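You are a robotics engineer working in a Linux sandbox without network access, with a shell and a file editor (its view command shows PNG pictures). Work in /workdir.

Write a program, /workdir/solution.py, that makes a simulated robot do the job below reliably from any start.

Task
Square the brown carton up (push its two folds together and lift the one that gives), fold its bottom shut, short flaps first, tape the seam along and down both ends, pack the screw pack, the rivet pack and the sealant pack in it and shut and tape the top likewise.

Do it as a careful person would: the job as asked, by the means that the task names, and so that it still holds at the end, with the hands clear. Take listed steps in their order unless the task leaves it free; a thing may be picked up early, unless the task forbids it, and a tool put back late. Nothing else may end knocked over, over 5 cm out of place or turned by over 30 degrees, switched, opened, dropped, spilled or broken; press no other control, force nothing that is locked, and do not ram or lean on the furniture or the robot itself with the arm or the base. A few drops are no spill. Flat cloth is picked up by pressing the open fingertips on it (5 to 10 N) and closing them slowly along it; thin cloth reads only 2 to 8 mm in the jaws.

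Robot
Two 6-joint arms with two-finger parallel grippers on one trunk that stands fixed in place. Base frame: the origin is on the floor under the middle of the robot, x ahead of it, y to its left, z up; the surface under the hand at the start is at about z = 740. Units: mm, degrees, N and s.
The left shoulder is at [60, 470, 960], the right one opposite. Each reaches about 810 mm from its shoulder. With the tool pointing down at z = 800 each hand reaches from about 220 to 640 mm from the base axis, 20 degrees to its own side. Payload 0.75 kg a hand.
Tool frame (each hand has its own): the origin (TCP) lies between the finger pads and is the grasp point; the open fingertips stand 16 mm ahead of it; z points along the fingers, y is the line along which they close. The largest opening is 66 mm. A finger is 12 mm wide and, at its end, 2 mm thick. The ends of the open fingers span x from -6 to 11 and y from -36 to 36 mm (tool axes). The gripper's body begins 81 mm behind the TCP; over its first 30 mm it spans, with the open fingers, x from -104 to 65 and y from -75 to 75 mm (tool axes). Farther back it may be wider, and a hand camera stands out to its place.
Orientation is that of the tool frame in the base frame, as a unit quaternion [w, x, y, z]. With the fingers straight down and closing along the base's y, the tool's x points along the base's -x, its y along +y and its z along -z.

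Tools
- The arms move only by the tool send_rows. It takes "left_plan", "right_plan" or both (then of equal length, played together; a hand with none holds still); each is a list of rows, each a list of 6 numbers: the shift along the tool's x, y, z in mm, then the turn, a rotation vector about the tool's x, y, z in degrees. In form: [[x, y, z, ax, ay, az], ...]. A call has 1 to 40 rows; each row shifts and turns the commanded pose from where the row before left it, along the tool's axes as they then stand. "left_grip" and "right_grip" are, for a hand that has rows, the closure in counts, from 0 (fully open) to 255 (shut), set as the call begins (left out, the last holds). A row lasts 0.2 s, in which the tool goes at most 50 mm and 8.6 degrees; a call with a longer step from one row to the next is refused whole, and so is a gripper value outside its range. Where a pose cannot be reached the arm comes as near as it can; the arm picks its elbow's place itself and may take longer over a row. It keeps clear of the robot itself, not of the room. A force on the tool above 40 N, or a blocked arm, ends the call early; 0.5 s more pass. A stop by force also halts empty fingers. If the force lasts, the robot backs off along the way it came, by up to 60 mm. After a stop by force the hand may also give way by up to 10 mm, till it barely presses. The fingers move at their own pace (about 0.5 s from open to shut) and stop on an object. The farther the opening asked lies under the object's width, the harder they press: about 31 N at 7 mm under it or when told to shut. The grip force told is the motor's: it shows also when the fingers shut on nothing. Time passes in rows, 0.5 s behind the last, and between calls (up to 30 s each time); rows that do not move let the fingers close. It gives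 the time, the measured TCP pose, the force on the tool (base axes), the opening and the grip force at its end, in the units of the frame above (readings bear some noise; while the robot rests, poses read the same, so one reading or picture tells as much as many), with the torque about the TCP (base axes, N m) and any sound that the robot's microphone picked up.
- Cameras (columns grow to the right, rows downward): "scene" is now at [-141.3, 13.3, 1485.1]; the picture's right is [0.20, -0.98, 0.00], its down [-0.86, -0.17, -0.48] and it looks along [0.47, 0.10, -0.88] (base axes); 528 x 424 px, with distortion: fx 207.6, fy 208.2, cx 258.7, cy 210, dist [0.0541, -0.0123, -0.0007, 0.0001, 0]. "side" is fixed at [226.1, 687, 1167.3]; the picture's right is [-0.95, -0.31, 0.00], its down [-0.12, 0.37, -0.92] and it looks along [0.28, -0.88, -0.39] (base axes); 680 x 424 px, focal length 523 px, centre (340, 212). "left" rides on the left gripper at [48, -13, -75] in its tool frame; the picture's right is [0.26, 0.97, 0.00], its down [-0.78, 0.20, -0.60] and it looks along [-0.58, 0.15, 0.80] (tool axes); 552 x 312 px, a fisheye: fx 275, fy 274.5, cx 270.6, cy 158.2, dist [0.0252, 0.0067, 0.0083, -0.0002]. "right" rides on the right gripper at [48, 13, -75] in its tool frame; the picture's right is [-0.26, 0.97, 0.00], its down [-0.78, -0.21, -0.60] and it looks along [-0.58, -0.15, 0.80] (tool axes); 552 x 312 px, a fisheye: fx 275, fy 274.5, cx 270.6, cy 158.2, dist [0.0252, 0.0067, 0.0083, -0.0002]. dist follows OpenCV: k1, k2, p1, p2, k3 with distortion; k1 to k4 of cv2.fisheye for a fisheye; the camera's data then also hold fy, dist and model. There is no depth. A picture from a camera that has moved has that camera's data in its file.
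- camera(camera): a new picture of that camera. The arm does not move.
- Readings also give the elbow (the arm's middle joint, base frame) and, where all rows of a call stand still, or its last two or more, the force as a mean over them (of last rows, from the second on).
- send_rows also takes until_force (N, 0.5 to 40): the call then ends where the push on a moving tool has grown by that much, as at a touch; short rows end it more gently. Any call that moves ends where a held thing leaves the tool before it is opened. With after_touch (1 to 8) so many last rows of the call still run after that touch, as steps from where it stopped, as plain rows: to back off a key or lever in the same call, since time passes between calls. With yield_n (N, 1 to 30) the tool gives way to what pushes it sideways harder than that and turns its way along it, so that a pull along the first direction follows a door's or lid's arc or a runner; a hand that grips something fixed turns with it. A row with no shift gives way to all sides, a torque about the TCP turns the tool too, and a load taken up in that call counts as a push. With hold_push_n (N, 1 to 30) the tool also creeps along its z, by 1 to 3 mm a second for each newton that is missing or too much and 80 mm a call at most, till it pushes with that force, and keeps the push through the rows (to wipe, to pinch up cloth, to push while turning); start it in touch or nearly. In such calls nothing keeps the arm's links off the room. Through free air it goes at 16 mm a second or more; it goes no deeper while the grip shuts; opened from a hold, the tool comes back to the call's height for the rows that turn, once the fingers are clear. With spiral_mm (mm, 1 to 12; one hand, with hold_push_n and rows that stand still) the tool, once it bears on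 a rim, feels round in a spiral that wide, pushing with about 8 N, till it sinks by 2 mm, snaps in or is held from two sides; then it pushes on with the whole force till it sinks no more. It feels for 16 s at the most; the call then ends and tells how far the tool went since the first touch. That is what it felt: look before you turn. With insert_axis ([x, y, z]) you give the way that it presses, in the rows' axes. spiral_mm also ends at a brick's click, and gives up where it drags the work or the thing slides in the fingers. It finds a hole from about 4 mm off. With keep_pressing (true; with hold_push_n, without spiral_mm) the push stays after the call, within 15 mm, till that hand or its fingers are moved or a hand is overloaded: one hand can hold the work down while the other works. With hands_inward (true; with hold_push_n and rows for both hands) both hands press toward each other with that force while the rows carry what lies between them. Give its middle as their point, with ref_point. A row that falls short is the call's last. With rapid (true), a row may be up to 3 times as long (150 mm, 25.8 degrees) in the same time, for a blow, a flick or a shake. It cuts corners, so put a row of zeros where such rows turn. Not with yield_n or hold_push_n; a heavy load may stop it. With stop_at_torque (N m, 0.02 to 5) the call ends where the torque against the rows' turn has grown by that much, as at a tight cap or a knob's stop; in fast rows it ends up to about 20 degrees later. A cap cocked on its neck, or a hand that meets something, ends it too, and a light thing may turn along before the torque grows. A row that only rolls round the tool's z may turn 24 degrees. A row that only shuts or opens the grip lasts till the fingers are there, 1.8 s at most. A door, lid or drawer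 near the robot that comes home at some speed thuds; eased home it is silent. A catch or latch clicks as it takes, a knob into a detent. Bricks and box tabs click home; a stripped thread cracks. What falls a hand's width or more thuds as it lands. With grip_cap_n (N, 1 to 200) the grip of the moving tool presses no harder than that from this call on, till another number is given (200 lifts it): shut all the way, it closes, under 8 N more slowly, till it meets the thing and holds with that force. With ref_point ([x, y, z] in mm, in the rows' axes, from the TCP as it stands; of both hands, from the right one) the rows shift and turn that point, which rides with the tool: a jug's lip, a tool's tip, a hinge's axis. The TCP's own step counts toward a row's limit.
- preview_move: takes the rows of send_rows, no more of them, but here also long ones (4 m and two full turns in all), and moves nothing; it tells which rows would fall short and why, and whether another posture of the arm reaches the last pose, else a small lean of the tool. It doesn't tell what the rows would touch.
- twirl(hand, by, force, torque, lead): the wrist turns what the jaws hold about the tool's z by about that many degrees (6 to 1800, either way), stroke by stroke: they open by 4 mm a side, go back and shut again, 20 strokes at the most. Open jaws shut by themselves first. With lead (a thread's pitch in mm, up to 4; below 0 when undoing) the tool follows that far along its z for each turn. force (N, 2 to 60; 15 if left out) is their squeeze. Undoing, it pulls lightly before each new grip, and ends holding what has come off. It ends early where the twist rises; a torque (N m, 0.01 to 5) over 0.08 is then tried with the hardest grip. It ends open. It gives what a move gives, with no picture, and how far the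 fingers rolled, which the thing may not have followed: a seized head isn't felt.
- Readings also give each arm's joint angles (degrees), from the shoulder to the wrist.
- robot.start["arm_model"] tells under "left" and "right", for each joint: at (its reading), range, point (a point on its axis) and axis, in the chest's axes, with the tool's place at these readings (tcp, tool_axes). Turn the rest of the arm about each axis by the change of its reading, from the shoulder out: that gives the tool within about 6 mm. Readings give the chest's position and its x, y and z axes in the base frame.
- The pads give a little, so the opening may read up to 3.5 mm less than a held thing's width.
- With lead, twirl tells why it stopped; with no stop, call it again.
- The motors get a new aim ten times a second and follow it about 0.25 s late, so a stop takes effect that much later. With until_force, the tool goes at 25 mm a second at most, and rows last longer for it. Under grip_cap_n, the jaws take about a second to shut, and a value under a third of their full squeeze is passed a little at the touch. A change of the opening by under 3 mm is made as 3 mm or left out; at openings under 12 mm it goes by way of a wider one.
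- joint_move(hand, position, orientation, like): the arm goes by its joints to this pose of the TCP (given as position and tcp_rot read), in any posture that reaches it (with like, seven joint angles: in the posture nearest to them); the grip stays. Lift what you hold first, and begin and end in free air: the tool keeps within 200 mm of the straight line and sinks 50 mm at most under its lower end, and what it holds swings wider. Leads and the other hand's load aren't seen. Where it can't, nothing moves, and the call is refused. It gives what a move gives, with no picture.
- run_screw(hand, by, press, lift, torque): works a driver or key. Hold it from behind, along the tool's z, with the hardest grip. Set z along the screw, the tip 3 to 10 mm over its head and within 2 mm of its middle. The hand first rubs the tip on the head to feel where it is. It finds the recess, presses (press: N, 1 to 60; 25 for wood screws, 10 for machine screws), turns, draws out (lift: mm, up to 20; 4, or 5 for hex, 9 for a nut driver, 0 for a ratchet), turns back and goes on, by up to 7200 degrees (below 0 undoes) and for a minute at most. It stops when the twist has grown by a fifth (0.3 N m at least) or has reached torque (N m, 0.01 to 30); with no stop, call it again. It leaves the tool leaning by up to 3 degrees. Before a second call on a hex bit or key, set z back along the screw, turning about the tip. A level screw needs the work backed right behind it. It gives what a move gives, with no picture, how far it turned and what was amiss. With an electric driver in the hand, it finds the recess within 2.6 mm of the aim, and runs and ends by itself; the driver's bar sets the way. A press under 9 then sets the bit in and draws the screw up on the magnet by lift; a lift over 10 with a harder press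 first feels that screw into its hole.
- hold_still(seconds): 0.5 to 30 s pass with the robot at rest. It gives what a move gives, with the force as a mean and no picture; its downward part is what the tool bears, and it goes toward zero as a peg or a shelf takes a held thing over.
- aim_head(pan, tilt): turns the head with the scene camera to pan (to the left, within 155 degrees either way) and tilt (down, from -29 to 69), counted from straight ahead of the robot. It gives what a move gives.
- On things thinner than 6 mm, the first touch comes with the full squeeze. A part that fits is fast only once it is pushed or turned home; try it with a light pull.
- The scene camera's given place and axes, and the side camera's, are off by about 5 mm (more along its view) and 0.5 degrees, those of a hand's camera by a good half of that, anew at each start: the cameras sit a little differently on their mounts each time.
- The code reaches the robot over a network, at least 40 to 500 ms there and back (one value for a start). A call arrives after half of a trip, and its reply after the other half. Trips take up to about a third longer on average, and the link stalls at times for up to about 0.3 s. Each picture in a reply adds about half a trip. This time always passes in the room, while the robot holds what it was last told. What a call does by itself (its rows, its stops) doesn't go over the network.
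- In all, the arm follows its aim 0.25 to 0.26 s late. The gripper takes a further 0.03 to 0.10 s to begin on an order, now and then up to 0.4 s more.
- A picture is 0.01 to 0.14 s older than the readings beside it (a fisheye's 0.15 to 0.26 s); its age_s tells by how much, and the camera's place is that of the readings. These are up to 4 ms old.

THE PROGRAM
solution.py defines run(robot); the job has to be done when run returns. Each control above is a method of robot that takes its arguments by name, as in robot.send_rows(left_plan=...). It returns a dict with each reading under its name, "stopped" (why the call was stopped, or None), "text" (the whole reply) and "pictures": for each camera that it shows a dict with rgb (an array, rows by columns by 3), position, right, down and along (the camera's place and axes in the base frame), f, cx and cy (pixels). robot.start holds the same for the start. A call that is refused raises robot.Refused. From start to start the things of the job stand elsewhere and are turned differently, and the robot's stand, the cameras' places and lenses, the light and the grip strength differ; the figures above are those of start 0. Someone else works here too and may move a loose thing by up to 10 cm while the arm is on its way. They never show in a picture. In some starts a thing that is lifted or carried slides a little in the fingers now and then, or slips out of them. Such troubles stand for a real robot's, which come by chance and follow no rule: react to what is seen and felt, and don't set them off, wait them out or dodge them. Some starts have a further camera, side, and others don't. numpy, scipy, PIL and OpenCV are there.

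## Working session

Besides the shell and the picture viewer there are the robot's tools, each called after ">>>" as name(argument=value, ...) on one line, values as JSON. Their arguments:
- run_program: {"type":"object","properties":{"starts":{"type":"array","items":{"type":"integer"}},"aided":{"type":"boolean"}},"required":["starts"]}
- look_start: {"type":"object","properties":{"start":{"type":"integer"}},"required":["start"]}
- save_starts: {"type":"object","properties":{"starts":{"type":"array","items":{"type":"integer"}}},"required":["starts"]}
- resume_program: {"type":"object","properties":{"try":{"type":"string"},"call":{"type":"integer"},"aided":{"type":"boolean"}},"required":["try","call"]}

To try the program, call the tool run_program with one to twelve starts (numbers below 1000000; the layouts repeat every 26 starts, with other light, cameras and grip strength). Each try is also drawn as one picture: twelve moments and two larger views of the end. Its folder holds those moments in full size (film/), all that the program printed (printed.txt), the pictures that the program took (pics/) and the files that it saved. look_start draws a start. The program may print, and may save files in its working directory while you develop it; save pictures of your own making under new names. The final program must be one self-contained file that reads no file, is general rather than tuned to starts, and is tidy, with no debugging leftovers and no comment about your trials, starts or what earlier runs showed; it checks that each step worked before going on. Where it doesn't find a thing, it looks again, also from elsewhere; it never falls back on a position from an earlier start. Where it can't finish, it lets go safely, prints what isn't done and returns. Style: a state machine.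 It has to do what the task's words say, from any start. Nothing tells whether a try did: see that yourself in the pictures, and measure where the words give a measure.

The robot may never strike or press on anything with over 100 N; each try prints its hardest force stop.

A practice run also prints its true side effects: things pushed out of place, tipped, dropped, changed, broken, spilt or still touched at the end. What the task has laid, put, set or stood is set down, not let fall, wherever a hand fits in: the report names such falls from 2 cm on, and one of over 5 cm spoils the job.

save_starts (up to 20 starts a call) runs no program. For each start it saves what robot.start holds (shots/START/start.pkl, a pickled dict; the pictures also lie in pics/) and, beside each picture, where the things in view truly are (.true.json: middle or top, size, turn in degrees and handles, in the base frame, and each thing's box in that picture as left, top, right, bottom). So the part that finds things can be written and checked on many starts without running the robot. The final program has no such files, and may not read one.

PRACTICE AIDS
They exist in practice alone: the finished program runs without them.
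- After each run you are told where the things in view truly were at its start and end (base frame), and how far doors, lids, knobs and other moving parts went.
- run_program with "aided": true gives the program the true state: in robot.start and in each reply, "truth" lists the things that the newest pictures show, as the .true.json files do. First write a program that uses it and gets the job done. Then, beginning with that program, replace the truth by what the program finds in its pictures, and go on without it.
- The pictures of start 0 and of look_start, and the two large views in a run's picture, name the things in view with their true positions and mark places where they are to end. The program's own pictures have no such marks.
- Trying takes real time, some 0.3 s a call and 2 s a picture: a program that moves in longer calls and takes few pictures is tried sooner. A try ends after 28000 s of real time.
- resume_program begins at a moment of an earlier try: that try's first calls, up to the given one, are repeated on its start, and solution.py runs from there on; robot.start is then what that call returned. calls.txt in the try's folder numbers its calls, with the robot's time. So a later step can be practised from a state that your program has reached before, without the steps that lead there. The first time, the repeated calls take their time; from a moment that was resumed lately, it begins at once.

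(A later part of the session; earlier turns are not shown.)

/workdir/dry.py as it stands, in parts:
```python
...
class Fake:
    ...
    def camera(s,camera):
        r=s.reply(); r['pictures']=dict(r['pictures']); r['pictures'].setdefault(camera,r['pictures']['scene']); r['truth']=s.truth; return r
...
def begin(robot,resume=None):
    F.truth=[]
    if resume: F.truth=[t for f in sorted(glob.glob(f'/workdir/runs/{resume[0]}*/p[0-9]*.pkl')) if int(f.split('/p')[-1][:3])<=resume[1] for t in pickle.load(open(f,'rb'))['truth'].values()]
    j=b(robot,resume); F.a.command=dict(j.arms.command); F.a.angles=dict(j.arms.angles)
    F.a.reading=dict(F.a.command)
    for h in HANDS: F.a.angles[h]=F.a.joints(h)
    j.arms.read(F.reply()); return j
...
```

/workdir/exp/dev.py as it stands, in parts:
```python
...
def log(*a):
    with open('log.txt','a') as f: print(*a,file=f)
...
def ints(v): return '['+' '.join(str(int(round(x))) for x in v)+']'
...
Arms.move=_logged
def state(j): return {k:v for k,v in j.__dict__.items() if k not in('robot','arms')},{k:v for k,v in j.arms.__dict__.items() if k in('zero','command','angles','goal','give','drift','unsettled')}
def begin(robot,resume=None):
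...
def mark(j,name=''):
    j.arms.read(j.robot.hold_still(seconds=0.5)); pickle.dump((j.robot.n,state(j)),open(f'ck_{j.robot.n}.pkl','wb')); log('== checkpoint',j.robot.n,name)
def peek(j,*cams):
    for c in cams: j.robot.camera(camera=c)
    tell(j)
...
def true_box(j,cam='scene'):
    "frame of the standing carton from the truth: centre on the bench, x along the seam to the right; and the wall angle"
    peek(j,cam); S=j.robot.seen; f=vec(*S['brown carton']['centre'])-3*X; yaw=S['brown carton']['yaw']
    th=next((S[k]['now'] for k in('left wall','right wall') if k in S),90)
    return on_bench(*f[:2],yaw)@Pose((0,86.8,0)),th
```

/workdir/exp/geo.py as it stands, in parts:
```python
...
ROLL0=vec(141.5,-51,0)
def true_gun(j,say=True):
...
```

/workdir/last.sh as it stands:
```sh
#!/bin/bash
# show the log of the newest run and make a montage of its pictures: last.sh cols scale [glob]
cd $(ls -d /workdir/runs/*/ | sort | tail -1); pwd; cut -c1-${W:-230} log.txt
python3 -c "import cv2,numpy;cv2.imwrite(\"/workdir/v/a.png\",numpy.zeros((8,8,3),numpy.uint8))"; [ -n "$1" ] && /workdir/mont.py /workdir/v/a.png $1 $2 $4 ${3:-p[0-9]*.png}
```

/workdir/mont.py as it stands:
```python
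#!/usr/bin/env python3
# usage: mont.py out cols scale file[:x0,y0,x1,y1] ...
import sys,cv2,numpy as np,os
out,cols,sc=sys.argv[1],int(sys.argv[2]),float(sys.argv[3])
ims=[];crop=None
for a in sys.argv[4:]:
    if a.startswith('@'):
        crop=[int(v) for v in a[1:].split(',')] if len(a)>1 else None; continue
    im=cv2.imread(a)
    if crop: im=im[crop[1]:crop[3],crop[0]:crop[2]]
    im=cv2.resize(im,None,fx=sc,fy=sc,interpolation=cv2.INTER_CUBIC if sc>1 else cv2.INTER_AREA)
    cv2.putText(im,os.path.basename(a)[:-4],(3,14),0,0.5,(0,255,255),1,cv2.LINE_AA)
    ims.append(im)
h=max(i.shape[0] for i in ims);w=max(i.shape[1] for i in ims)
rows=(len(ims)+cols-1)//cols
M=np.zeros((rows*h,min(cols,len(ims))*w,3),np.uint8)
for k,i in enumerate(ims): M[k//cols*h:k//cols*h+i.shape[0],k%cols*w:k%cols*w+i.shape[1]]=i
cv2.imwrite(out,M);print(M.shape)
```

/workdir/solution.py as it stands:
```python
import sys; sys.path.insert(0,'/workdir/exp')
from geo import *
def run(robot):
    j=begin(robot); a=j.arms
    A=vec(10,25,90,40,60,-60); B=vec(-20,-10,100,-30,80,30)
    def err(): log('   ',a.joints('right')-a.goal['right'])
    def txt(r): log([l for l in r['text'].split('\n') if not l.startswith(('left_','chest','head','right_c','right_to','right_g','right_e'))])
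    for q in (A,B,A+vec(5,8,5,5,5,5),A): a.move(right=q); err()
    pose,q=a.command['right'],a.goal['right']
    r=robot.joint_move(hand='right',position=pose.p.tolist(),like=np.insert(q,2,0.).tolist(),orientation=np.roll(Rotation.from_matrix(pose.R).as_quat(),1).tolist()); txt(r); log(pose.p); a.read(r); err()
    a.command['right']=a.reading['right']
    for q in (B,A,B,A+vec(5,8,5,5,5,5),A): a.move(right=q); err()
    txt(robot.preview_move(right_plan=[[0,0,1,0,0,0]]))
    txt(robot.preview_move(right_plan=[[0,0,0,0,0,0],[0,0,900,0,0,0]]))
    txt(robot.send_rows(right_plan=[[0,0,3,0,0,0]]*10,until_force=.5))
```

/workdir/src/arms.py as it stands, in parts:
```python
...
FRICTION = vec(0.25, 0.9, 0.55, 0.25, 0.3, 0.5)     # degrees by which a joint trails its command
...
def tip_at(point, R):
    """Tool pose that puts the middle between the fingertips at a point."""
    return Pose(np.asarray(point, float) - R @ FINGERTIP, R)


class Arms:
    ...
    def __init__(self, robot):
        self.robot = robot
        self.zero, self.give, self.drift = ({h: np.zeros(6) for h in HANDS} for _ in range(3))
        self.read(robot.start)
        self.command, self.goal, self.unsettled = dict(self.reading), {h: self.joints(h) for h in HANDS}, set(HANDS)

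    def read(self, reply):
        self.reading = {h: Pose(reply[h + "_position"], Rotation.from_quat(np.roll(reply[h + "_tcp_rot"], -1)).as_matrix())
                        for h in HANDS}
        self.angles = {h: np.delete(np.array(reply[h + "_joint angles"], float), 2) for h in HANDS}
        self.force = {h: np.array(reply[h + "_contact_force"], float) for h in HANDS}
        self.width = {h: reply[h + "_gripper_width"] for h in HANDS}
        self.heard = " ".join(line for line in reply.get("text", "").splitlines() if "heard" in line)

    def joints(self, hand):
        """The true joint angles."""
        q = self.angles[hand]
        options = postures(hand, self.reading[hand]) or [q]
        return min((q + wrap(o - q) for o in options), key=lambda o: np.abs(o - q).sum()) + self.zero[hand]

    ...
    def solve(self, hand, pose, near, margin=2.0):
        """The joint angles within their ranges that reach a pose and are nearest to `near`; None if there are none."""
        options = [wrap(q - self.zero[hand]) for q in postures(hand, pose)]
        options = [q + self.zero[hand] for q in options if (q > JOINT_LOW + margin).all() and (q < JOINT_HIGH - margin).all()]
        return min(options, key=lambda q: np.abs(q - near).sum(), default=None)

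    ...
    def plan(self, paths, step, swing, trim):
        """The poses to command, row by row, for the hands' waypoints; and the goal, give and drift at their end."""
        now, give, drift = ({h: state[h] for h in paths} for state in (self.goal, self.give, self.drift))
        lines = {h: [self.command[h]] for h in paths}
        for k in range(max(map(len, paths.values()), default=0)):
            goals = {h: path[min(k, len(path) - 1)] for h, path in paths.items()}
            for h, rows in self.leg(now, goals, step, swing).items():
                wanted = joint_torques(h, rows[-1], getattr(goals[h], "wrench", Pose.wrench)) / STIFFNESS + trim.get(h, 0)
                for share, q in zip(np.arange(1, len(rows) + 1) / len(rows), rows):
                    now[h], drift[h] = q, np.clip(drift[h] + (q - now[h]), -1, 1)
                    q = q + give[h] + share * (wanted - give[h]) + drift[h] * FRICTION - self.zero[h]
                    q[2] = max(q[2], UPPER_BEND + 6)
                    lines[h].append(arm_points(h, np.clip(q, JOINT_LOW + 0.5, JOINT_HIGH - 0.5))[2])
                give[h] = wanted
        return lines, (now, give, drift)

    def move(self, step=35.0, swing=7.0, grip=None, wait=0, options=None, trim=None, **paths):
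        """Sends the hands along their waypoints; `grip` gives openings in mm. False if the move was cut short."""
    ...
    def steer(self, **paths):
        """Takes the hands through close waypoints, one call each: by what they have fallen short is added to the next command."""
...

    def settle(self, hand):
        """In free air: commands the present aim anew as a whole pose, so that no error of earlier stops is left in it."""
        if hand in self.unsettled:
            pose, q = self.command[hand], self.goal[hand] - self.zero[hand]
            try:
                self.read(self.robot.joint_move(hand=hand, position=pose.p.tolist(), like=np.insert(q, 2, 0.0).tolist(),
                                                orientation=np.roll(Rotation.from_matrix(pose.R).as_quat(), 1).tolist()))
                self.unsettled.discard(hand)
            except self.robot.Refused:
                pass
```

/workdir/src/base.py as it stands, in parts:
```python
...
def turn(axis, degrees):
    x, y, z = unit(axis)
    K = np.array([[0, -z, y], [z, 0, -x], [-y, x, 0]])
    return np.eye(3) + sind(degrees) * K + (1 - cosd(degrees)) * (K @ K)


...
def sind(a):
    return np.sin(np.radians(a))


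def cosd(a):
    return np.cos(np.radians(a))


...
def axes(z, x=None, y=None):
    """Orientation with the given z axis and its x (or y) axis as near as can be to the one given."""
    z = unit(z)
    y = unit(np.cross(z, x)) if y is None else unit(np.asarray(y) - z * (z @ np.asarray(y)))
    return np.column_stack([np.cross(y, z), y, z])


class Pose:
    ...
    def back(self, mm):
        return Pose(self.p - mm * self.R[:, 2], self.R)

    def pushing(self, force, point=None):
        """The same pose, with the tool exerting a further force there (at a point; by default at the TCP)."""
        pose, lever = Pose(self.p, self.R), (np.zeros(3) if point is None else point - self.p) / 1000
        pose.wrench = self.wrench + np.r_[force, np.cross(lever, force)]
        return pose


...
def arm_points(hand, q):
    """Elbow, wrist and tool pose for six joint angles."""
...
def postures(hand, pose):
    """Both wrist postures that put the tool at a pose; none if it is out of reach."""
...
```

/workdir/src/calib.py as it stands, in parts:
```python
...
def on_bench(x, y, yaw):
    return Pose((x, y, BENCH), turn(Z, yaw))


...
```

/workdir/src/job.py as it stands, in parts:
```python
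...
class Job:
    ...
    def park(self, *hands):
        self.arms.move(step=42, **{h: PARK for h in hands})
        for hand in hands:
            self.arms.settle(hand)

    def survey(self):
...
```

```bash
cd /workdir && python3 - <<'EOF'
s=open('src/arms.py').read()
s=s[:s.index("    def settle(self, hand):")]+'''    def settle(self, *hands):
        """In free air: comes up to the present aim from both sides, to learn the friction and what a stop has left in the command."""
        aims, errors = {h: self.goal[h] for h in hands if h in self.unsettled}, []
        for side in (1, -1) if aims else ():
            self.move(step=20, swing=4, **{h: [q + side * vec(2, -3, 3, 3, 3, 3), q] for h, q in aims.items()})
            errors.append({h: self.joints(h) - q for h, q in aims.items()})
        for h, q in aims.items():
            commanded = q + self.drift[h] * self.friction[h] - self.zero[h]
            self.command[h] = arm_points(h, commanded + (errors[0][h] + errors[1][h]) / 2)[2]
            self.friction[h] = np.clip(self.friction[h] + 0.35 * self.drift[h] * (errors[0][h] - errors[1][h]), 0, 2 * FRICTION)
            self.unsettled.discard(h)
'''
s=s.replace("drift[h] * FRICTION - self","drift[h] * self.friction[h] - self").replace("        self.read(robot.start)\n","        self.friction = {h: FRICTION for h in HANDS}\n        self.read(robot.start)\n")
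open('src/arms.py','w').write(s)
s=open('src/job.py').read()
s=s.replace("""        for hand in hands:
            self.arms.settle(hand)
""","""        self.arms.settle(*hands)
""")
open('src/job.py','w').write(s)
s=open('exp/dev.py').read().replace("'drift','unsettled')","'drift','unsettled','friction')"); open('exp/dev.py','w').write(s)
EOF
cat runs/024*/solution.py; cut -c1-170 runs/024*/log.txt | tail -22
```

```text
import sys; sys.path.insert(0,'/workdir/exp')
from geo import *
C=on_bench(427,-155,-92); H=100
def hold(G,s,gap,tau=20,roll=0):
    return G@Pose(R=turn(X,-roll))@tip_at((s*(124+gap),0,0),axes(-s*cosd(tau)*X+sind(tau)*Y,x=Y))
both=lambda f:dict(left=f(-1),right=f(1))
G=lambda th:C@Pose((H*cosd(th),0,4+H*sind(th)))
up=G(90)+95*Z; dn=C@Pose((0,10,134))
def run(robot):
    j=begin(robot,('014',70)); a=j.arms
    a.move(right=a.aim('right')+vec(0,-80,60))
    a.move(left=a.solve('left',hold(G(90),-1,40)+100*Z,vec(45,45,100,-30,-60,-70)),right=a.solve('right',hold(G(50),1,60)+120*Z,vec(-20,40,130,-90,-90,-80)),grip=dict(left=64,right=64))
    a.move(left=hold(G(90),-1,20),right=hold(G(50),1,60)+15*Z)
    a.move(step=8,left=hold(G(90),-1,5),right=[hold(G(t),1,25*cosd(t)/sind(t)) for t in (50,60,70,80,90)]); peek(j,'side')
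    a.move(step=4,**both(lambda s:[hold(G(90),s,-14)])); peek(j,'side')
    a.move(step=15,**both(lambda s:[hold(up,s,-14)])); peek(j,'side')
    a.move(step=15,swing=6,**both(lambda s:[hold(up,s,-14,roll=r) for r in (15,30,45)])); peek(j,'side')
    a.move(step=15,swing=6,**both(lambda s:[hold(up,s,-14,roll=r) for r in (60,75,90)])); peek(j,'side'); log(a.angles)
    a.move(step=6,**both(lambda s:[hold(dn,s,-14,roll=90)])); peek(j,'side')
    mark(j)
    a.move(step=8,**both(lambda s:[hold(dn,s,45,roll=90)])); peek(j,'side')
    mark(j)
if __name__=='__main__':
    for h,s in zip(HANDS,(-1,1)):
        for t in (50,70,90):
            T=hold(G(t),s,25*cosd(t)/sind(t)); print(h,t,postures(h,T),clear(h,T,45,carton_parts(C@Pose((85*cosd(t),0,4+85*sind(t))),t)))
        for r in (45,90): print(h,r,postures(h,hold(up,s,0,roll=r)))
#71 t119 R[421 -460 1011] e[-3 2 -6] a1 F[1 0 -2] w44.8
#72 t124 L[429 23 953] e[4 0 9] a1 F[1 -1 1] w63.8 R[411 -414 944] e[1 3 3] a1 F[1 0 2] w63.8
#73 t125 L[428 5 847] e[3 2 3] a0 F[-4 4 4] w63.8 R[410 -414 838] e[1 3 3] a1 F[-2 0 3] w63.8
#74 t130 L[433 -5 850] e[9 7 6] a1 F[-4 9 8] w62.3 R[422 -304 845] e[8 -11 1] a3 F[1 -8 -3] w64.2
   truth@75: [carton 439 -123 742 y-92 t0] lw=73 rw=73
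#76 t132 L[448 -11 852] e[24 21 8] a3 F[-4 15 7] w63.1 R[422 -290 847] e[8 -12 3] a3 F[-1 -9 -2] w64.2
   truth@77: [carton 447 -150 742 y-96 t0] lw=89 [gun 446 -568 769 y16 t0] rw=89
#78 t134 L[447 -13 924] e[24 18 -15] a3 F[5 4 -5] w63.8 R[423 -290 940] e[8 -12 1] a3 F[2 -8 -4] w64.2
   truth@79: [carton 445 -151 824 y-95 t5] lw=84 rw=84
#80 t137 L[440 -13 920] e[15 18 -25] a4 F[-2 11 -6] w64.2 R[420 -291 943] e[4 -12 -2] a3 F[-1 -9 -3] w64.2
   truth@81: [carton 360 -147 851 y-93 t47] lw=85 rw=85
#82 t139 L[428 -31 948] e[-4 0 1] a0 F[-7 4 -0] w63.8 R[421 -280 951] e[-2 -1 4] a1 F[-4 -1 0] w63.8
   truth@83: [carton 312 -88 793 y-63 t23] lw=64 rw=64
{'left': array([ 38.7,  36.1,  83.7, -87.4, -49.6,  65.8]), 'right': array([   0.1,   16.4,  118.7, -101.5,  -75.1,   47. ])}
#84 t142 L[439 -32 885] e[-2 0 3] a0 F[-6 4 3] w63.8 R[429 -279 885] e[-3 0 3] a1 F[-4 0 1] w63.8
   truth@85: [carton 315 -81 801 y-61 t26] ftf=3 lw=38 rw=38
== checkpoint 86 
#87 t146 L[442 23 878] e[-1 -5 -4] a1 F[6 -5 -2] w63.8 R[429 -335 885] e[-2 3 3] a1 F[-4 1 2] w63.8
   truth@88: [carton 321 -44 792 y-53 t24] ftf=3 lw=39 rw=39
== checkpoint 89 
```

```bash
cd /workdir && cat > solution.py <<'EOF'
import sys; sys.path.insert(0,'/workdir/exp')
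from geo import *
def run(robot):
    j=begin(robot,('039',289)); a=j.arms; a.unsettled=set(HANDS)
    def hold(B,h,tilt,out=0,F=0,roll=0):
        o={}
        for hand,s in(('left',-1),('right',1)):
            R=axes((-s*sind(tilt),0,-cosd(tilt)),x=Z)@turn(Z,-s*roll)
            o[hand]=(B@tip_at((s*(125+out),0,h),R)).pushing(-s*F*B.R[:,0],B@(s*124,0,h))
        return o
    def path(*L): return {h:[p[h] for p in L] for h in HANDS}
    B=j.box; near=dict(left=vec(45,30,90,-60,-30,-120),right=vec(0,20,100,60,80,50))
    a.move(grip=dict(left=66,right=66),**{h:a.solve(h,p,near[h]) for h,p in hold(B,240,70,70).items()}); a.settle(*HANDS); log(a.friction)
    a.move(step=20,**path(hold(B,135,70,40),hold(B,135,70,10))); a.move(step=3,**path(hold(B,135,70,0),hold(B,135,70,0,14))); peek(j,'side')
    a.move(step=8,**hold(B,165,70,0,14)); peek(j,'side'); robot.hold_still(seconds=3); j.robot.n+=1; peek(j,'side')
    B1=on_bench(410,-190,-78)
    a.move(step=12,swing=3,**hold(B1,200,90,0,14)); peek(j,'side'); mark(j)
    for r in (45,90,135,180):
        a.move(swing=5,**hold(B1,200,90,0,14,r)); peek(j,'side')
    a.move(step=12,swing=3,**path(hold(B1,100,58,0,14,180),hold(B1,55,55,0,14,180))); peek(j,'side')
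    a.move(step=8,**path(hold(B1,55,55,0,0,180),hold(B1,65,55,40,0,180))); a.move(**hold(B1,240,70,70,0,180)); j.park(*HANDS)
    peek(j,'scene','side'); mark(j)
EOF
./dry.py -v 2>&1 | tail -18
```

```text
  File "/workdir/./dry.py", line 38, in <module>
    runpy.run_path('/workdir/solution.py')['run'](F); print('dry ok, time',round(F.t))
    ~~~~~~~~~~~~~~~~~~~~~~~~~~~~~~~~~~~~~~~~~~~~~^^^
  File "/workdir/solution.py", line 19, in run
    a.move(swing=5,**hold(B1,200,90,0,14,r)); peek(j,'side')
    ~~~~~~^^^^^^^^^^^^^^^^^^^^^^^^^^^^^^^^^^
  File "/workdir/exp/dev.py", line 28, in _logged
    P=a.robot; P.ex=[]; ok=_move(a,*p,**k); o=f"#{P.n} t{P.clock:.0f}"
                           ~~~~~^^^^^^^^^^
  File "/workdir/src/arms.py", line 101, in move
    lines, ends = self.plan({h: p if isinstance(p, list) else [p] for h, p in paths.items()}, step, swing, trim or {})
                  ~~~~~~~~~^^^^^^^^^^^^^^^^^^^^^^^^^^^^^^^^^^^^^^^^^^^^^^^^^^^^^^^^^^^^^^^^^^^^^^^^^^^^^^^^^^^^^^^^^^^
  File "/workdir/src/arms.py", line 89, in plan
    for h, rows in self.leg(now, goals, step, swing).items():
                   ~~~~~~~~^^^^^^^^^^^^^^^^^^^^^^^^^
  File "/workdir/src/arms.py", line 71, in leg
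    raise Trouble(f"the {h} hand cannot get to {goal.p.round()}")
dev.Trouble: the left hand cannot get to [383. -52. 938.]
```

```bash
cd /workdir && sed -i 's/vec(45,30,90,-60,-30,-120)/vec(45,30,90,100,30,70)/' solution.py && ./dry.py -v 2>&1 | tail -18
```

```text
t6 l [410 31 972] [ 41 19 108 110 33 56] |J5|>33 r [ 491 -396 980] [-14 32 85 62 101 57] |J5|>95
t7 l [416 31 979] [ 40 19 107 109 33 55] |J5|>33 r [ 492 -397 978] [-14 32 84 61 101 56] |J5|>101
t8 l [408 31 991] [ 41 17 108 110 34 56] |J5|>30 r [ 486 -392 989] [-13 31 86 62 101 57] |J5|>98
t11 l [426 -27 877] [ 45 38 96 126 34 38] |J5|>34 r [ 477 -335 878] [-6 39 94 64 88 44] |J5|>88
t13 l [411 -56 887] [ 48 39 93 126 33 40] |J5|>33 r [ 462 -294 879] [-1 39 95 66 87 44] |J5|>87
t15 l [410 -56 922] [ 48 35 93 121 31 46] |J5|>31 r [ 462 -294 911] [-1 35 95 66 89 47] |J5|>87
t17 l [383 -53 941] [ 50 37 101 148 53 21] |J5|>34 r [ 432 -303 935] [ -4 37 103 76 102 39] |J5|>91
t19 l [385 -53 942] [ 50 37 101 147 53 -23] |J5|>53 r [ 434 -302 936] [ -3 37 102 76 102 -5] |J5|>102
t22 l [386 -53 945] [ 50 37 101 147 52 -68] |J5|>52 r [ 435 -302 938] [ -3 37 102 76 102 -50] |J5|>102
t25 l [385 -53 948] [ 50 36 101 147 52 -113] |J5|>52 r [ 434 -302 941] [ -3 36 102 76 102 -95] |J5|>102
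t27 l [383 -54 949] [ 50 36 101 147 52 -158] |J5|>52 r [ 432 -303 942] [ -4 36 103 76 102 -140] |J5|>102
t31 l [383 -65 821] [ 53 43 90 111 21 -126] |J5|>21 r [ 429 -296 805] [ 2 38 105 59 70 -141] |J5|>70
t33 l [389 -5 820] [ 48 37 102 117 24 -134] |J5|>20 r [ 452 -365 815] [ -7 38 102 54 74 -141] |J5|>69
t35 l [381 27 991] [ 44 15 111 114 31 -128] |J5|>25 r [ 458 -396 992] [ -14 26 93 60 100 -127] |J5|>79
t42 l [ 374 465 1177] [ -1 -16 86 3 93 -1] |J5|>33 r [ 376 -468 1179] [ -0 -15 85 1 94 1] |J5|>94
dry ok, time 42
```

>>> resume_program(try="039_start75", call=289, aided=true)

```text
start 75: the program ran to its end; ended at 483 s after 29 calls; force stops 0; side effects: none; picture: runs/041_start75/film.png
truly, at the start (base frame, mm): brown carton middle [426.0, -145.0, 742.0], turned -90.0 degrees; screw pack middle [327.0, 110.0, 760.0], turned -103.0 degrees; brown carton inside top [382.0, -145.0, 828.0], turned -90.0 degrees; rivet pack middle [467.0, 156.0, 758.0], turned -95.0 degrees; sealant pack middle [556.0, 111.0, 757.0], turned -10.0 degrees; brown carton left wall middle [426.0, -110.0, 749.0], turned to 2.0 degrees (shut 90.0, open 0.0); brown carton left bottom flap middle [336.0, -110.0, 749.0], turned to 0.0 degrees (shut 90.0, open 0.0); brown carton front bottom flap middle [333.0, -145.0, 742.0], turned to 0.0 degrees (shut 90.0, open 0.0); brown carton back wall middle [427.0, -315.0, 752.0], turned to 178.0 degrees (shut 90.0, open 0.0); brown carton back bottom flap middle [334.0, -315.0, 752.0], turned to 0.0 degrees (shut 90.0, open 0.0); brown carton left top flap middle [516.0, -109.0, 749.0], turned to 0.0 degrees (shut 90.0, open 0.0); brown carton front top flap middle [520.0, -144.0, 742.0], turned to 0.0 degrees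 (shut 90.0, open 0.0); brown carton right bottom flap middle [338.0, -350.0, 745.0], turned to -0.0 degrees (shut 90.0, open 0.0); brown carton right wall middle [428.0, -350.0, 745.0], turned to 2.0 degrees (shut 90.0, open 0.0); brown carton back top flap middle [521.0, -314.0, 752.0], turned to 0.0 degrees (shut 90.0, open 0.0); brown carton right top flap middle [517.0, -349.0, 745.0], turned to -0.0 degrees (shut 90.0, open 0.0)
truly, at the end (base frame, mm): brown carton middle [478.0, -126.0, 792.0], turned -81.0 degrees; screw pack middle [319.0, 133.0, 760.0], turned -83.0 degrees; brown carton inside top [392.0, -140.0, 748.0], turned -81.0 degrees; rivet pack middle [467.0, 156.0, 758.0], turned -95.0 degrees; sealant pack middle [556.0, 111.0, 757.0], turned -10.0 degrees; brown carton right top flap middle [412.0, -260.0, 882.0], turned to 3.9 degrees (shut 90.0, open 0.0); brown carton back top flap middle [307.0, -160.0, 886.0], turned to -0.8 degrees (shut 90.0, open 0.0); red tape gun middle [442.0, -569.0, 769.0], turned 13.0 degrees; brown carton right wall middle [413.0, -263.0, 792.0], turned to 87.8 degrees (shut 90.0, open 0.0)
truly, parts that move: brown carton left wall turns from 90 (shut) to 0 (open) degrees: 2 at the start, 2 to 91.7 on the way, 87.8 at the end; brown carton left bottom flap turns from 90 (shut) to 0 (open) degrees: 0 at the start, 0 to 89.8 on the way, 89.7 at the end; brown carton front bottom flap turns from 90 (shut) to 0 (open) degrees: 0 at the start, 0 to 90 on the way, 89.9 at the end; brown carton back wall turns from 90 (shut) to 0 (open) degrees: 178 at the start, 88.3 to 178 on the way, 92.2 at the end; brown carton back bottom flap turns from 90 (shut) to 0 (open) degrees: 0 at the start, 0 to 90 on the way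, 89.9 at the end; brown carton left top flap turns from 90 (shut) to 0 (open) degrees: 0 at the start, 0 to 140 on the way, 74.1 at the end; brown carton front top flap turns from 90 (shut) to 0 (open) degrees: 0 at the start, 0 to 1.3 on the way, 0.3 at the end; brown carton right bottom flap turns from 90 (shut) to 0 (open) degrees: -0 at the start, -0 to 89.7 on the way, 89.7 at the end
```

```bash
cd /workdir && ./last.sh 5 0.8 "p*_side.png" @150,20,630,380
```

```text
/workdir/runs/041_start75
#290 t438 L[397 23 965] e[0 4 -17] a2 F[1 -1 2] w66 R[484 -394 973] e[-1 -1 -10] a1 F[-4 1 1] w66
#291 t440 L[395 21 967] e[-2 2 -16] a2 F[-4 4 1] w66 R[484 -395 970] e[0 -2 -12] a2 F[-5 1 2] w66
#292 t441 L[394 20 970] e[-3 0 -13] a2 F[4 -4 -3] w66 R[484 -393 973] e[-1 0 -9] a2 F[6 -2 -2] w66
{'left': array([0.2, 0.8, 0.6, 0.3, 0.3, 0.4]), 'right': array([0.2, 0.8, 0.6, 0.3, 0.2, 0.4])}
#293 t443 L[413 -38 877] e[3 1 -1] a0 F[-4 5 1] w66 R[472 -335 875] e[0 0 -2] a1 F[7 -1 -3] w66
#294 t446 L[417 -46 876] e[5 2 -2] a1 F[-5 19 3] w66 R[469 -326 877] e[-1 -1 0] a0 F[6 -15 -2] w66
   truth@295: Kbf=89 [carton 359 -205 876 y-80 t90] fbf=90 lbf=90 lw=92 rbf=90 rw=92
#296 t447 L[416 -47 907] e[4 2 -1] a1 F[-2 16 -4] w66 R[469 -326 907] e[-2 -2 -1] a0 F[6 -17 -4] w66
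   truth@297: Kbf=89 [carton 359 -205 876 y-80 t90] fbf=90 lbf=90 lw=92 rbf=90 rw=92
   truth@299: Kbf=89 [carton 359 -205 876 y-80 t90] fbf=90 lbf=90 lw=92 rbf=90 rw=92
#300 t453 L[385 -50 940] e[5 2 3] a1 F[-1 12 2] w66 R[437 -326 939] e[-2 2 2] a1 F[3 -11 2] w66
   truth@301: Kbf=89 [carton 332 -206 908 y-79 t90] fbf=90 lbf=90 lw=92 rbf=90 rw=92
== checkpoint 302 
#303 t458 L[386 -50 939] e[3 2 1] a1 F[-3 15 2] w66 R[437 -326 937] e[-4 2 -1] a1 F[-1 -12 1] w66
   truth@304: Kbf=89 [carton 377 -197 856 y-79 t46] fbf=90 lbf=90 lw=92 rbf=90 rw=92
#305 t460 L[384 -51 940] e[0 1 0] a0 F[-4 15 1] w66 R[439 -325 937] e[-4 2 -3] a1 F[0 -13 -1] w66
   truth@306: Kbf=88 [carton 444 -182 853 y-79 t1] fbf=88 lbf=90 lw=90 rbf=90 rw=90
#307 t463 L[383 -51 938] e[0 1 -4] a1 F[-2 13 -2] w66 R[439 -326 939] e[-2 2 -4] a1 F[6 -15 -3] w66
   truth@308: Kbf=87 [carton 494 -171 899 y-79 t44] fbf=88 lbf=90 lw=88 rbf=90 rw=88
#309 t466 L[383 -51 938] e[3 1 -5] a1 F[1 10 -4] w66 R[437 -326 940] e[-3 2 -3] a1 F[9 -14 -4] w66
   truth@310: Kbf=87 [carton 497 -170 969 y-80 t89] fbf=88 lbf=90 lw=88 [gun 442 -569 769 y13 t0] rw=88
#311 t470 L[373 -82 841] e[-8 -26 34] a4 F[-3 4 13] w66 R[423 -297 807] e[-16 27 0] a4 F[-1 -1 2] w66 heard: thud
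   truth@312: Kbf=90 [carton 488 -135 792 y-77 t90] fbf=90 lbf=90 ltf=110 lw=88 [gun 442 -569 769 y13 t0] rtf=4 rw=88
#313 t472 L[374 -21 825] e[1 -4 8] a1 F[3 -5 -1] w66 R[446 -361 815] e[-1 2 -1] a1 F[-2 2 0] w66
#314 t474 L[365 14 990] e[-2 0 2] a1 F[4 -5 -2] w66 R[452 -394 990] e[-1 1 1] a1 F[1 0 -4] w66
#315 t481 L[371 474 1176] e[-3 4 2] a2 F[0 0 -3] w66 R[368 -471 1180] e[-6 -1 5] a1 F[0 -2 -2] w66
   truth@317: [carton 478 -126 792 y-81 t90] [gun 442 -569 769 y13 t0] rtf=4 rw=88
== checkpoint 318 
(576, 1920, 3)
```

View /workdir/v/a.png

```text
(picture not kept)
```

```bash
cd /workdir && cp solution.py exp/flip1.py
cat > solution.py <<'EOF'
import sys; sys.path.insert(0,'/workdir/exp')
from geo import *
def run(robot):
    j=begin(robot,('039',289)); a=j.arms; a.unsettled=set(HANDS); fake=robot.__class__.__name__=='Fake'; j.robot.quiet=True
    def hold(B,h,tilt,out=0,F=0):
        o={}
        for hand,s in(('left',-1),('right',1)):
            R=axes((-s*sind(tilt),0,-cosd(tilt)),x=-Z)
            o[hand]=(B@tip_at((s*(125+out),0,h),R)).pushing(-s*F*B.R[:,0],B@(s*124,0,h))
        return o
    def path(*L): return {h:[p[h] for p in L] for h in HANDS}
    B=j.box; B1=on_bench(405,-205,-76)
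    a.move(grip=dict(left=66,right=66),**{h:a.solve(h,p,PARK) for h,p in hold(B,240,70,70).items()}); a.settle(*HANDS)
    a.move(step=20,**path(hold(B,135,86,40),hold(B,135,86,10))); a.move(step=3,**path(hold(B,135,86,0),hold(B,135,86,0,14)))
    a.move(step=12,**path(hold(B,150,86,0,14),hold(B1,150,86,0,14),hold(B1,133,86,0,14),hold(B1,133,86,0),hold(B1,140,86,40),hold(B1,240,70,70)))
    G=on_bench(439,-569,13)+29*Z; al=10
    grasp=Pose((-45,-17.9,-2),axes((sind(al),0,-cosd(al)),x=-X)); T=G@grasp
    a.move(left=vec(35,0,85,0,80,0),right=[a.solve('right',T.back(80)+150*Z,PARK),T.back(60)],grip=dict(right=44))
    j.box=B1 if fake else true_box(j)[0]; H=j.H=j.box+188.6*Z; d=-H.R[:,0]; mark(j); j.robot.quiet=False
    a.move(right=T.back(6),step=12); a.steer(right=[T]); a.move(grip=dict(right=0),wait=3); j.robot.camera(camera='scene'); true_gun(j)
    a.move(right=T+260*Z,step=20); j.robot.camera(camera='scene'); true_gun(j)
    def gun(x,z,lean,al=10):
        grasp=Pose((-45,-17.9,-2),axes((sind(al),0,-cosd(al)),x=-X))
        R=axes(np.cross(Z,d),x=-cosd(lean)*Z-sind(lean)*d); g=Pose(H@(x,0,z)-R@ROLL0,R); return (g@grasp).pushing(4.5*Z,g@(20,0,0))
    a.move(right=a.solve('right',gun(170,70,0),vec(20,0,100,100,-30,70)),step=25,swing=6); j.robot.camera(camera='side'); true_gun(j)
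    for p in ((170,70,0,10),(170,70,50,10),(120,70,-20,10),(150,70,0,30),(170,70,0,10)):
        a.move(right=gun(*p),swing=5); j.robot.camera(camera='side'); true_gun(j)
    mark(j)
EOF
./dry.py -v 2>&1 | tail -15
```

```text
  File "/workdir/solution.py", line 27, in run
    a.move(right=gun(*p),swing=5); j.robot.camera(camera='side'); true_gun(j)
    ~~~~~~^^^^^^^^^^^^^^^^^^^^^^^
  File "/workdir/exp/dev.py", line 28, in _logged
    P=a.robot; P.ex=[]; ok=_move(a,*p,**k); o=f"#{P.n} t{P.clock:.0f}"
                           ~~~~~^^^^^^^^^^
  File "/workdir/src/arms.py", line 101, in move
    lines, ends = self.plan({h: p if isinstance(p, list) else [p] for h, p in paths.items()}, step, swing, trim or {})
                  ~~~~~~~~~^^^^^^^^^^^^^^^^^^^^^^^^^^^^^^^^^^^^^^^^^^^^^^^^^^^^^^^^^^^^^^^^^^^^^^^^^^^^^^^^^^^^^^^^^^^
  File "/workdir/src/arms.py", line 89, in plan
    for h, rows in self.leg(now, goals, step, swing).items():
                   ~~~~~~~~^^^^^^^^^^^^^^^^^^^^^^^^^
  File "/workdir/src/arms.py", line 71, in leg
    raise Trouble(f"the {h} hand cannot get to {goal.p.round()}")
dev.Trouble: the right hand cannot get to [ 419. -251. 1144.]
```

```bash
cd /workdir && cat > /tmp/k.py <<'EOF'
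import sys; sys.path.insert(0,'/workdir/exp')
from geo import *
for B,top in ((on_bench(405,-205,-76),188.6),(on_bench(405,-205,-76),103),(on_bench(430,-170,-68),188.6)):
  H=B+top*Z; d=-H.R[:,0]; print(B.p,top)
  for al in (0,15,45):
    o=f'al{al}'
    for x,z,lean in ((175,-45,-10),(136,-45,-10),(124,13,0),(0,13,10),(-124,13,45),(-136,-45,55)):
        grasp=Pose((-45,-17.9,-2),axes((sind(al),0,-cosd(al)),x=X))
        R=axes(np.cross(Z,d),x=-cosd(lean)*Z-sind(lean)*d); T=Pose(H@(x,0,z)-R@ROLL0,R)@grasp
        P=postures('right',T); w=T.back(200).p
        o+=' '+(ints(min(P,key=lambda q:abs(q[3]))[3:]) if P else '-')+str(int(np.linalg.norm(w-SHOULDER['right'])))
    print(o,ints(w))
EOF
python3 /tmp/k.py
```

```text
[ 405. -205.  740.] 188.6
al0 [-26 -46 29]234 [-11 -43 18]226 [11 -26 -10]262 [62 -47 -62]315 [79 -66 -110]473 [77 -69 -113]490 [148 9 1018]
al15 [-58 -26 60]268 [-40 -19 46]260 [-82 4 84]302 [-86 42 88]354 [-82 74 53]518 [-85 77 52]535 [144 52 1047]
al45 [33 40 -33]365 [26 37 -22]357 [-4 46 5]404 [-37 62 42]450 -616 -631 [176 135 1099]
[ 405. -205.  740.] 103
al0 [-20 -68 18]212 [-8 -68 13]203 [6 -48 -4]217 [50 -58 -42]278 [74 -69 -97]455 [74 -72 -102]487 [148 9 932]
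al15 [-34 -41 31]230 [-20 -39 23]221 [13 -20 -11]247 [75 -44 -66]308 [-86 73 67]496 [-88 76 62]528 [144 52 962]
al45 [51 27 -54]315 [44 22 -43]306 [-5 30 7]343 [-44 49 55]396 [-60 98 38]588 -618 [176 135 1013]
[ 430. -170.  740.] 188.6
al0 [-30 -46 32]294 [-20 -44 24]283 [-8 -28 7]307 [50 -38 -54]339 [75 -58 -108]472 [72 -63 -111]486 [145 6 1018]
al15 [-61 -28 62]324 [-49 -23 53]313 [-68 -4 67]344 [-88 31 87]375 [-84 66 53]516 [-88 70 52]530 [136 48 1047]
al45 [34 42 -36]416 [29 39 -28]406 [3 46 -4]442 [-31 57 32]472 -615 -628 [156 135 1099]
```

```bash
cd /workdir && python3 - <<'EOF'
s=open('solution.py').read()
s=s.replace("-cosd(al)),x=-X)","-cosd(al)),x=X)").replace("al=10","al=0").replace("vec(20,0,100,100,-30,70)","vec(20,0,100,0,-30,0)").replace("gun(170,70,0)","gun(175,30,0)")
s=s.replace("((170,70,0,10),(170,70,50,10),(120,70,-20,10),(150,70,0,30),(170,70,0,10))","((175,30,50),(150,30,-20),(175,-40,-10))").replace("j.robot.quiet=True","j.robot.quiet=True; j.eye=1")
open('solution.py','w').write(s)
EOF
./dry.py -v 2>&1 | tail -12;  python3 - <<'EOF'
import sys; sys.path.insert(0,'/workdir/exp')
from geo import *
g=Pose((-45,-17.6,0),axes(-Z,x=X))
a=vec(-21,-8,85,0,103,146); b=vec(20,-50,150,-10,-20,10)
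for s in np.linspace(0,1,8):
    T=arm_points('right',a+s*(b-a))[2]; G=T@g.inv(); print(T.p,G@vec(141,-51,0),G.R[2])
EOF
```

```text
t19 l [363 5 999] [ 48 15 111 -60 -30 49] |J5|>30 r [ 460 -409 991] [ -16 27 90 58 103 -127] |J5|>98
t28 l [ 403 230 1093] [34 -1 86 2 76 -1] |J5|>1 r [ 403 -592 996] [-21 2 100 2 78 140] |J5|>78
t30 l [ 395 232 1097] [34 -1 86 4 78 -2] |J5|>78 r [ 401 -598 825] [-21 17 117 1 46 147] |J5|>46
t32 r [ 400 -598 771] [-21 24 118 1 37 147] |J5|>37
t32 r [ 402 -598 767] [-21 25 118 1 36 147] |J5|>36
t34 r [ 402 -598 767] [-21 25 118 1 36 147] |J5|>36
t37 r [ 402 -597 1030] [-21 0 95 1 83 147] |J5|>40
t44 r [ 456 -408 1150] [ 4 -26 137 -24 -25 23] |J5|>1
t47 r [ 423 -260 1113] [ 45 -15 137 48 -45 -89] |J5|>24
t51 r [ 467 -444 1135] [ -6 -21 138 -36 -35 53] |J5|>30
t52 r [ 467 -440 1076] [ -5 -14 145 -25 -46 30] |J5|>40
dry ok, time 52
[ 349.4 -581.1 1133.1] [ 538.1 -571.8 1133.1] [-0.  0.  1.]
[ 377.9 -561.2 1122.6] [ 541.  -470.9 1153.4] [ 0.1 -0.2  1. ]
[ 401.4 -535.2 1120.7] [ 504.8 -380.5 1153.9] [ 0.1 -0.5  0.9]
[ 416.5 -502.9 1126.3] [ 447.5 -316.5 1130. ] [-0.1 -0.7  0.7]
[ 419.9 -465.5 1137.6] [ 391.7 -285.5 1087.5] [-0.4 -0.7  0.5]
[ 408.8 -425.8 1152.1] [ 355.5 -282.8 1040.6] [-0.7 -0.6  0.3]
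[ 381.6 -387.7 1167.3] [ 345.4 -296.3 1005.9] [-0.9 -0.4  0.1]
[ 338.6 -356.  1180.3] [ 354.1 -312.8  997. ] [-1.  -0.  -0.2]
```

>>> resume_program(try="039_start75", call=289, aided=true)

```text
start 75: the program ran to its end; ended at 488 s after 25 calls; force stops 0; side effects: parcel gun is still touched; picture: runs/042_start75/film.png
truly, at the start (base frame, mm): brown carton middle [426.0, -145.0, 742.0], turned -90.0 degrees; screw pack middle [327.0, 110.0, 760.0], turned -103.0 degrees; brown carton inside top [382.0, -145.0, 828.0], turned -90.0 degrees; rivet pack middle [467.0, 156.0, 758.0], turned -95.0 degrees; sealant pack middle [556.0, 111.0, 757.0], turned -10.0 degrees; brown carton left wall middle [426.0, -110.0, 749.0], turned to 2.0 degrees (shut 90.0, open 0.0); brown carton left bottom flap middle [336.0, -110.0, 749.0], turned to 0.0 degrees (shut 90.0, open 0.0); brown carton front bottom flap middle [333.0, -145.0, 742.0], turned to 0.0 degrees (shut 90.0, open 0.0); brown carton back wall middle [427.0, -315.0, 752.0], turned to 178.0 degrees (shut 90.0, open 0.0); brown carton back bottom flap middle [334.0, -315.0, 752.0], turned to 0.0 degrees (shut 90.0, open 0.0); brown carton left top flap middle [516.0, -109.0, 749.0], turned to 0.0 degrees (shut 90.0, open 0.0); brown carton front top flap middle [520.0, -144.0, 742.0], turned to 0.0 degrees (shut 90.0, open 0.0); brown carton right bottom flap middle [338.0, -350.0, 745.0], turned to -0.0 degrees (shut 90.0, open 0.0); brown carton right wall middle [428.0, -350.0, 745.0], turned to 2.0 degrees (shut 90.0, open 0.0); brown carton back top flap middle [521.0, -314.0, 752.0], turned to 0.0 degrees (shut 90.0, open 0.0); brown carton right top flap middle [517.0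, -349.0, 745.0], turned to -0.0 degrees (shut 90.0, open 0.0)
truly, at the end (base frame, mm): brown carton middle [324.0, -226.0, 876.0], turned -77.0 degrees; screw pack middle [319.0, 133.0, 760.0], turned -83.0 degrees; brown carton inside top [408.0, -207.0, 921.0], turned -77.0 degrees; rivet pack middle [467.0, 156.0, 758.0], turned -95.0 degrees; sealant pack middle [556.0, 111.0, 757.0], turned -10.0 degrees; red tape gun middle [494.0, -441.0, 1016.0], turned 23.0 degrees; brown carton right bottom flap middle [424.0, -281.0, 923.0], turned to 89.7 degrees (shut 90.0, open 0.0); brown carton right wall middle [435.0, -323.0, 876.0], turned to 91.7 degrees (shut 90.0, open 0.0); brown carton front bottom flap middle [366.0, -217.0, 927.0], turned to 89.6 degrees (shut 90.0, open 0.0); brown carton back bottom flap middle [450.0, -192.0, 928.0], turned to 88.6 degrees (shut 90.0, open 0.0); brown carton right top flap middle [435.0, -323.0, 787.0], turned to 0.1 degrees (shut 90.0, open 0.0); brown carton back wall middle [492.0, -183.0, 876.0], turned to 88.3 degrees (shut 90.0, open 0.0); brown carton left bottom flap middle [392.0, -127.0, 923.0], turned to 89.7 degrees (shut 90.0, open 0.0); brown carton front top flap middle [325.0, -226.0, 783.0], turned to 1.0 degrees (shut 90.0, open 0.0); brown carton back top flap middle [492.0, -183.0, 783.0], turned to -0.7 degrees (shut 90.0, open 0.0); brown carton left wall middle [381.0, -86.0, 876.0], turned to 91.7 degrees (shut 90.0, open 0.0)
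truly, parts that move: brown carton left wall turns from 90 (shut) to 0 (open) degrees: 2 at the start, 2 to 91.7 on the way, 91.7 at the end; brown carton left bottom flap turns from 90 (shut) to 0 (open) degrees: 0 at the start, 0 to 89.7 on the way, 89.7 at the end; brown carton front bottom flap turns from 90 (shut) to 0 (open) degrees: 0 at the start, 0 to 89.6 on the way, 89.6 at the end; brown carton back wall turns from 90 (shut) to 0 (open) degrees: 178 at the start, 88.3 to 178 on the way, 88.3 at the end; brown carton back bottom flap turns from 90 (shut) to 0 (open) degrees: 0 at the start, 0 to 88.6 on the way, 88.6 at the end; brown carton left top flap turns from 90 (shut) to 0 (open) degrees: 0 at the start, 0 to 0.8 on the way, 0.8 at the end; brown carton front top flap turns from 90 (shut) to 0 (open) degrees: 0 at the start, 0 to 1.2 on the way, 1 at the end; brown carton right bottom flap turns from 90 (shut) to 0 (open) degrees: -0 at the start, -0 to 89.7 on the way, 89.7 at the end
```

```bash
cd /workdir && ./last.sh 4 1 "p*_side.png" @200,0,630,380
```

```text
/workdir/runs/042_start75
   truth@298: [carton 324 -226 876 y-77 t90] fbf=90 lbf=90 lw=92 [gun 442 -569 769 y13 t0] rbf=90 rw=92
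== checkpoint 299 
#300 t465 R[396 -593 774] e[-3 4 1] a1 F[1 0 1] w44
#301 t466 R[395 -594 765] e[-4 2 -2] a1 F[-3 2 2] w44
#302 t467 R[395 -595 764] e[-4 1 -3] a1 F[-5 2 2] w22
      gun al,z,x [-1.  1. -0.] tcp [-48. -18.  -5.] roller [ 413.   92. -160.] lean 90 axis [ 0. 57.]
#304 t471 R[396 -598 1026] e[-4 -1 -1] a1 F[1 0 -6] w22
      gun al,z,x [49. -1. -1.] tcp [-55. -18. -12.] roller [413.  39. -43.] lean 1 axis [-1. 37.]
#306 t478 R[450 -411 1138] e[-5 -2 -7] a1 F[6 -1 -3] w22
      gun al,z,x [48. -0. -1.] tcp [-54. -16. -10.] roller [174. 131.  66.] lean -0 axis [  1. -41.]
#308 t481 R[417 -255 1103] e[-2 3 -1] a1 F[-3 -4 -5] w22
      gun al,z,x [47.  1.  0.] tcp [-55. -17. -10.] roller [136. 137.  56.] lean 49 axis [ 32. -27.]
#310 t485 R[459 -445 1125] e[-3 0 3] a1 F[-5 2 -5] w22
      gun al,z,x [46.  1.  0.] tcp [-55. -17. -10.] roller [162. 134.  75.] lean -21 axis [-15. -38.]
#312 t486 R[459 -441 1065] e[-2 -1 -1] a1 F[0 -2 0] w22
      gun al,z,x [46.  2.  1.] tcp [-54. -17. -10.] roller [181. 132.   0.] lean -10 axis [ -9. -39.]
== checkpoint 314 
(380, 1720, 3)
```

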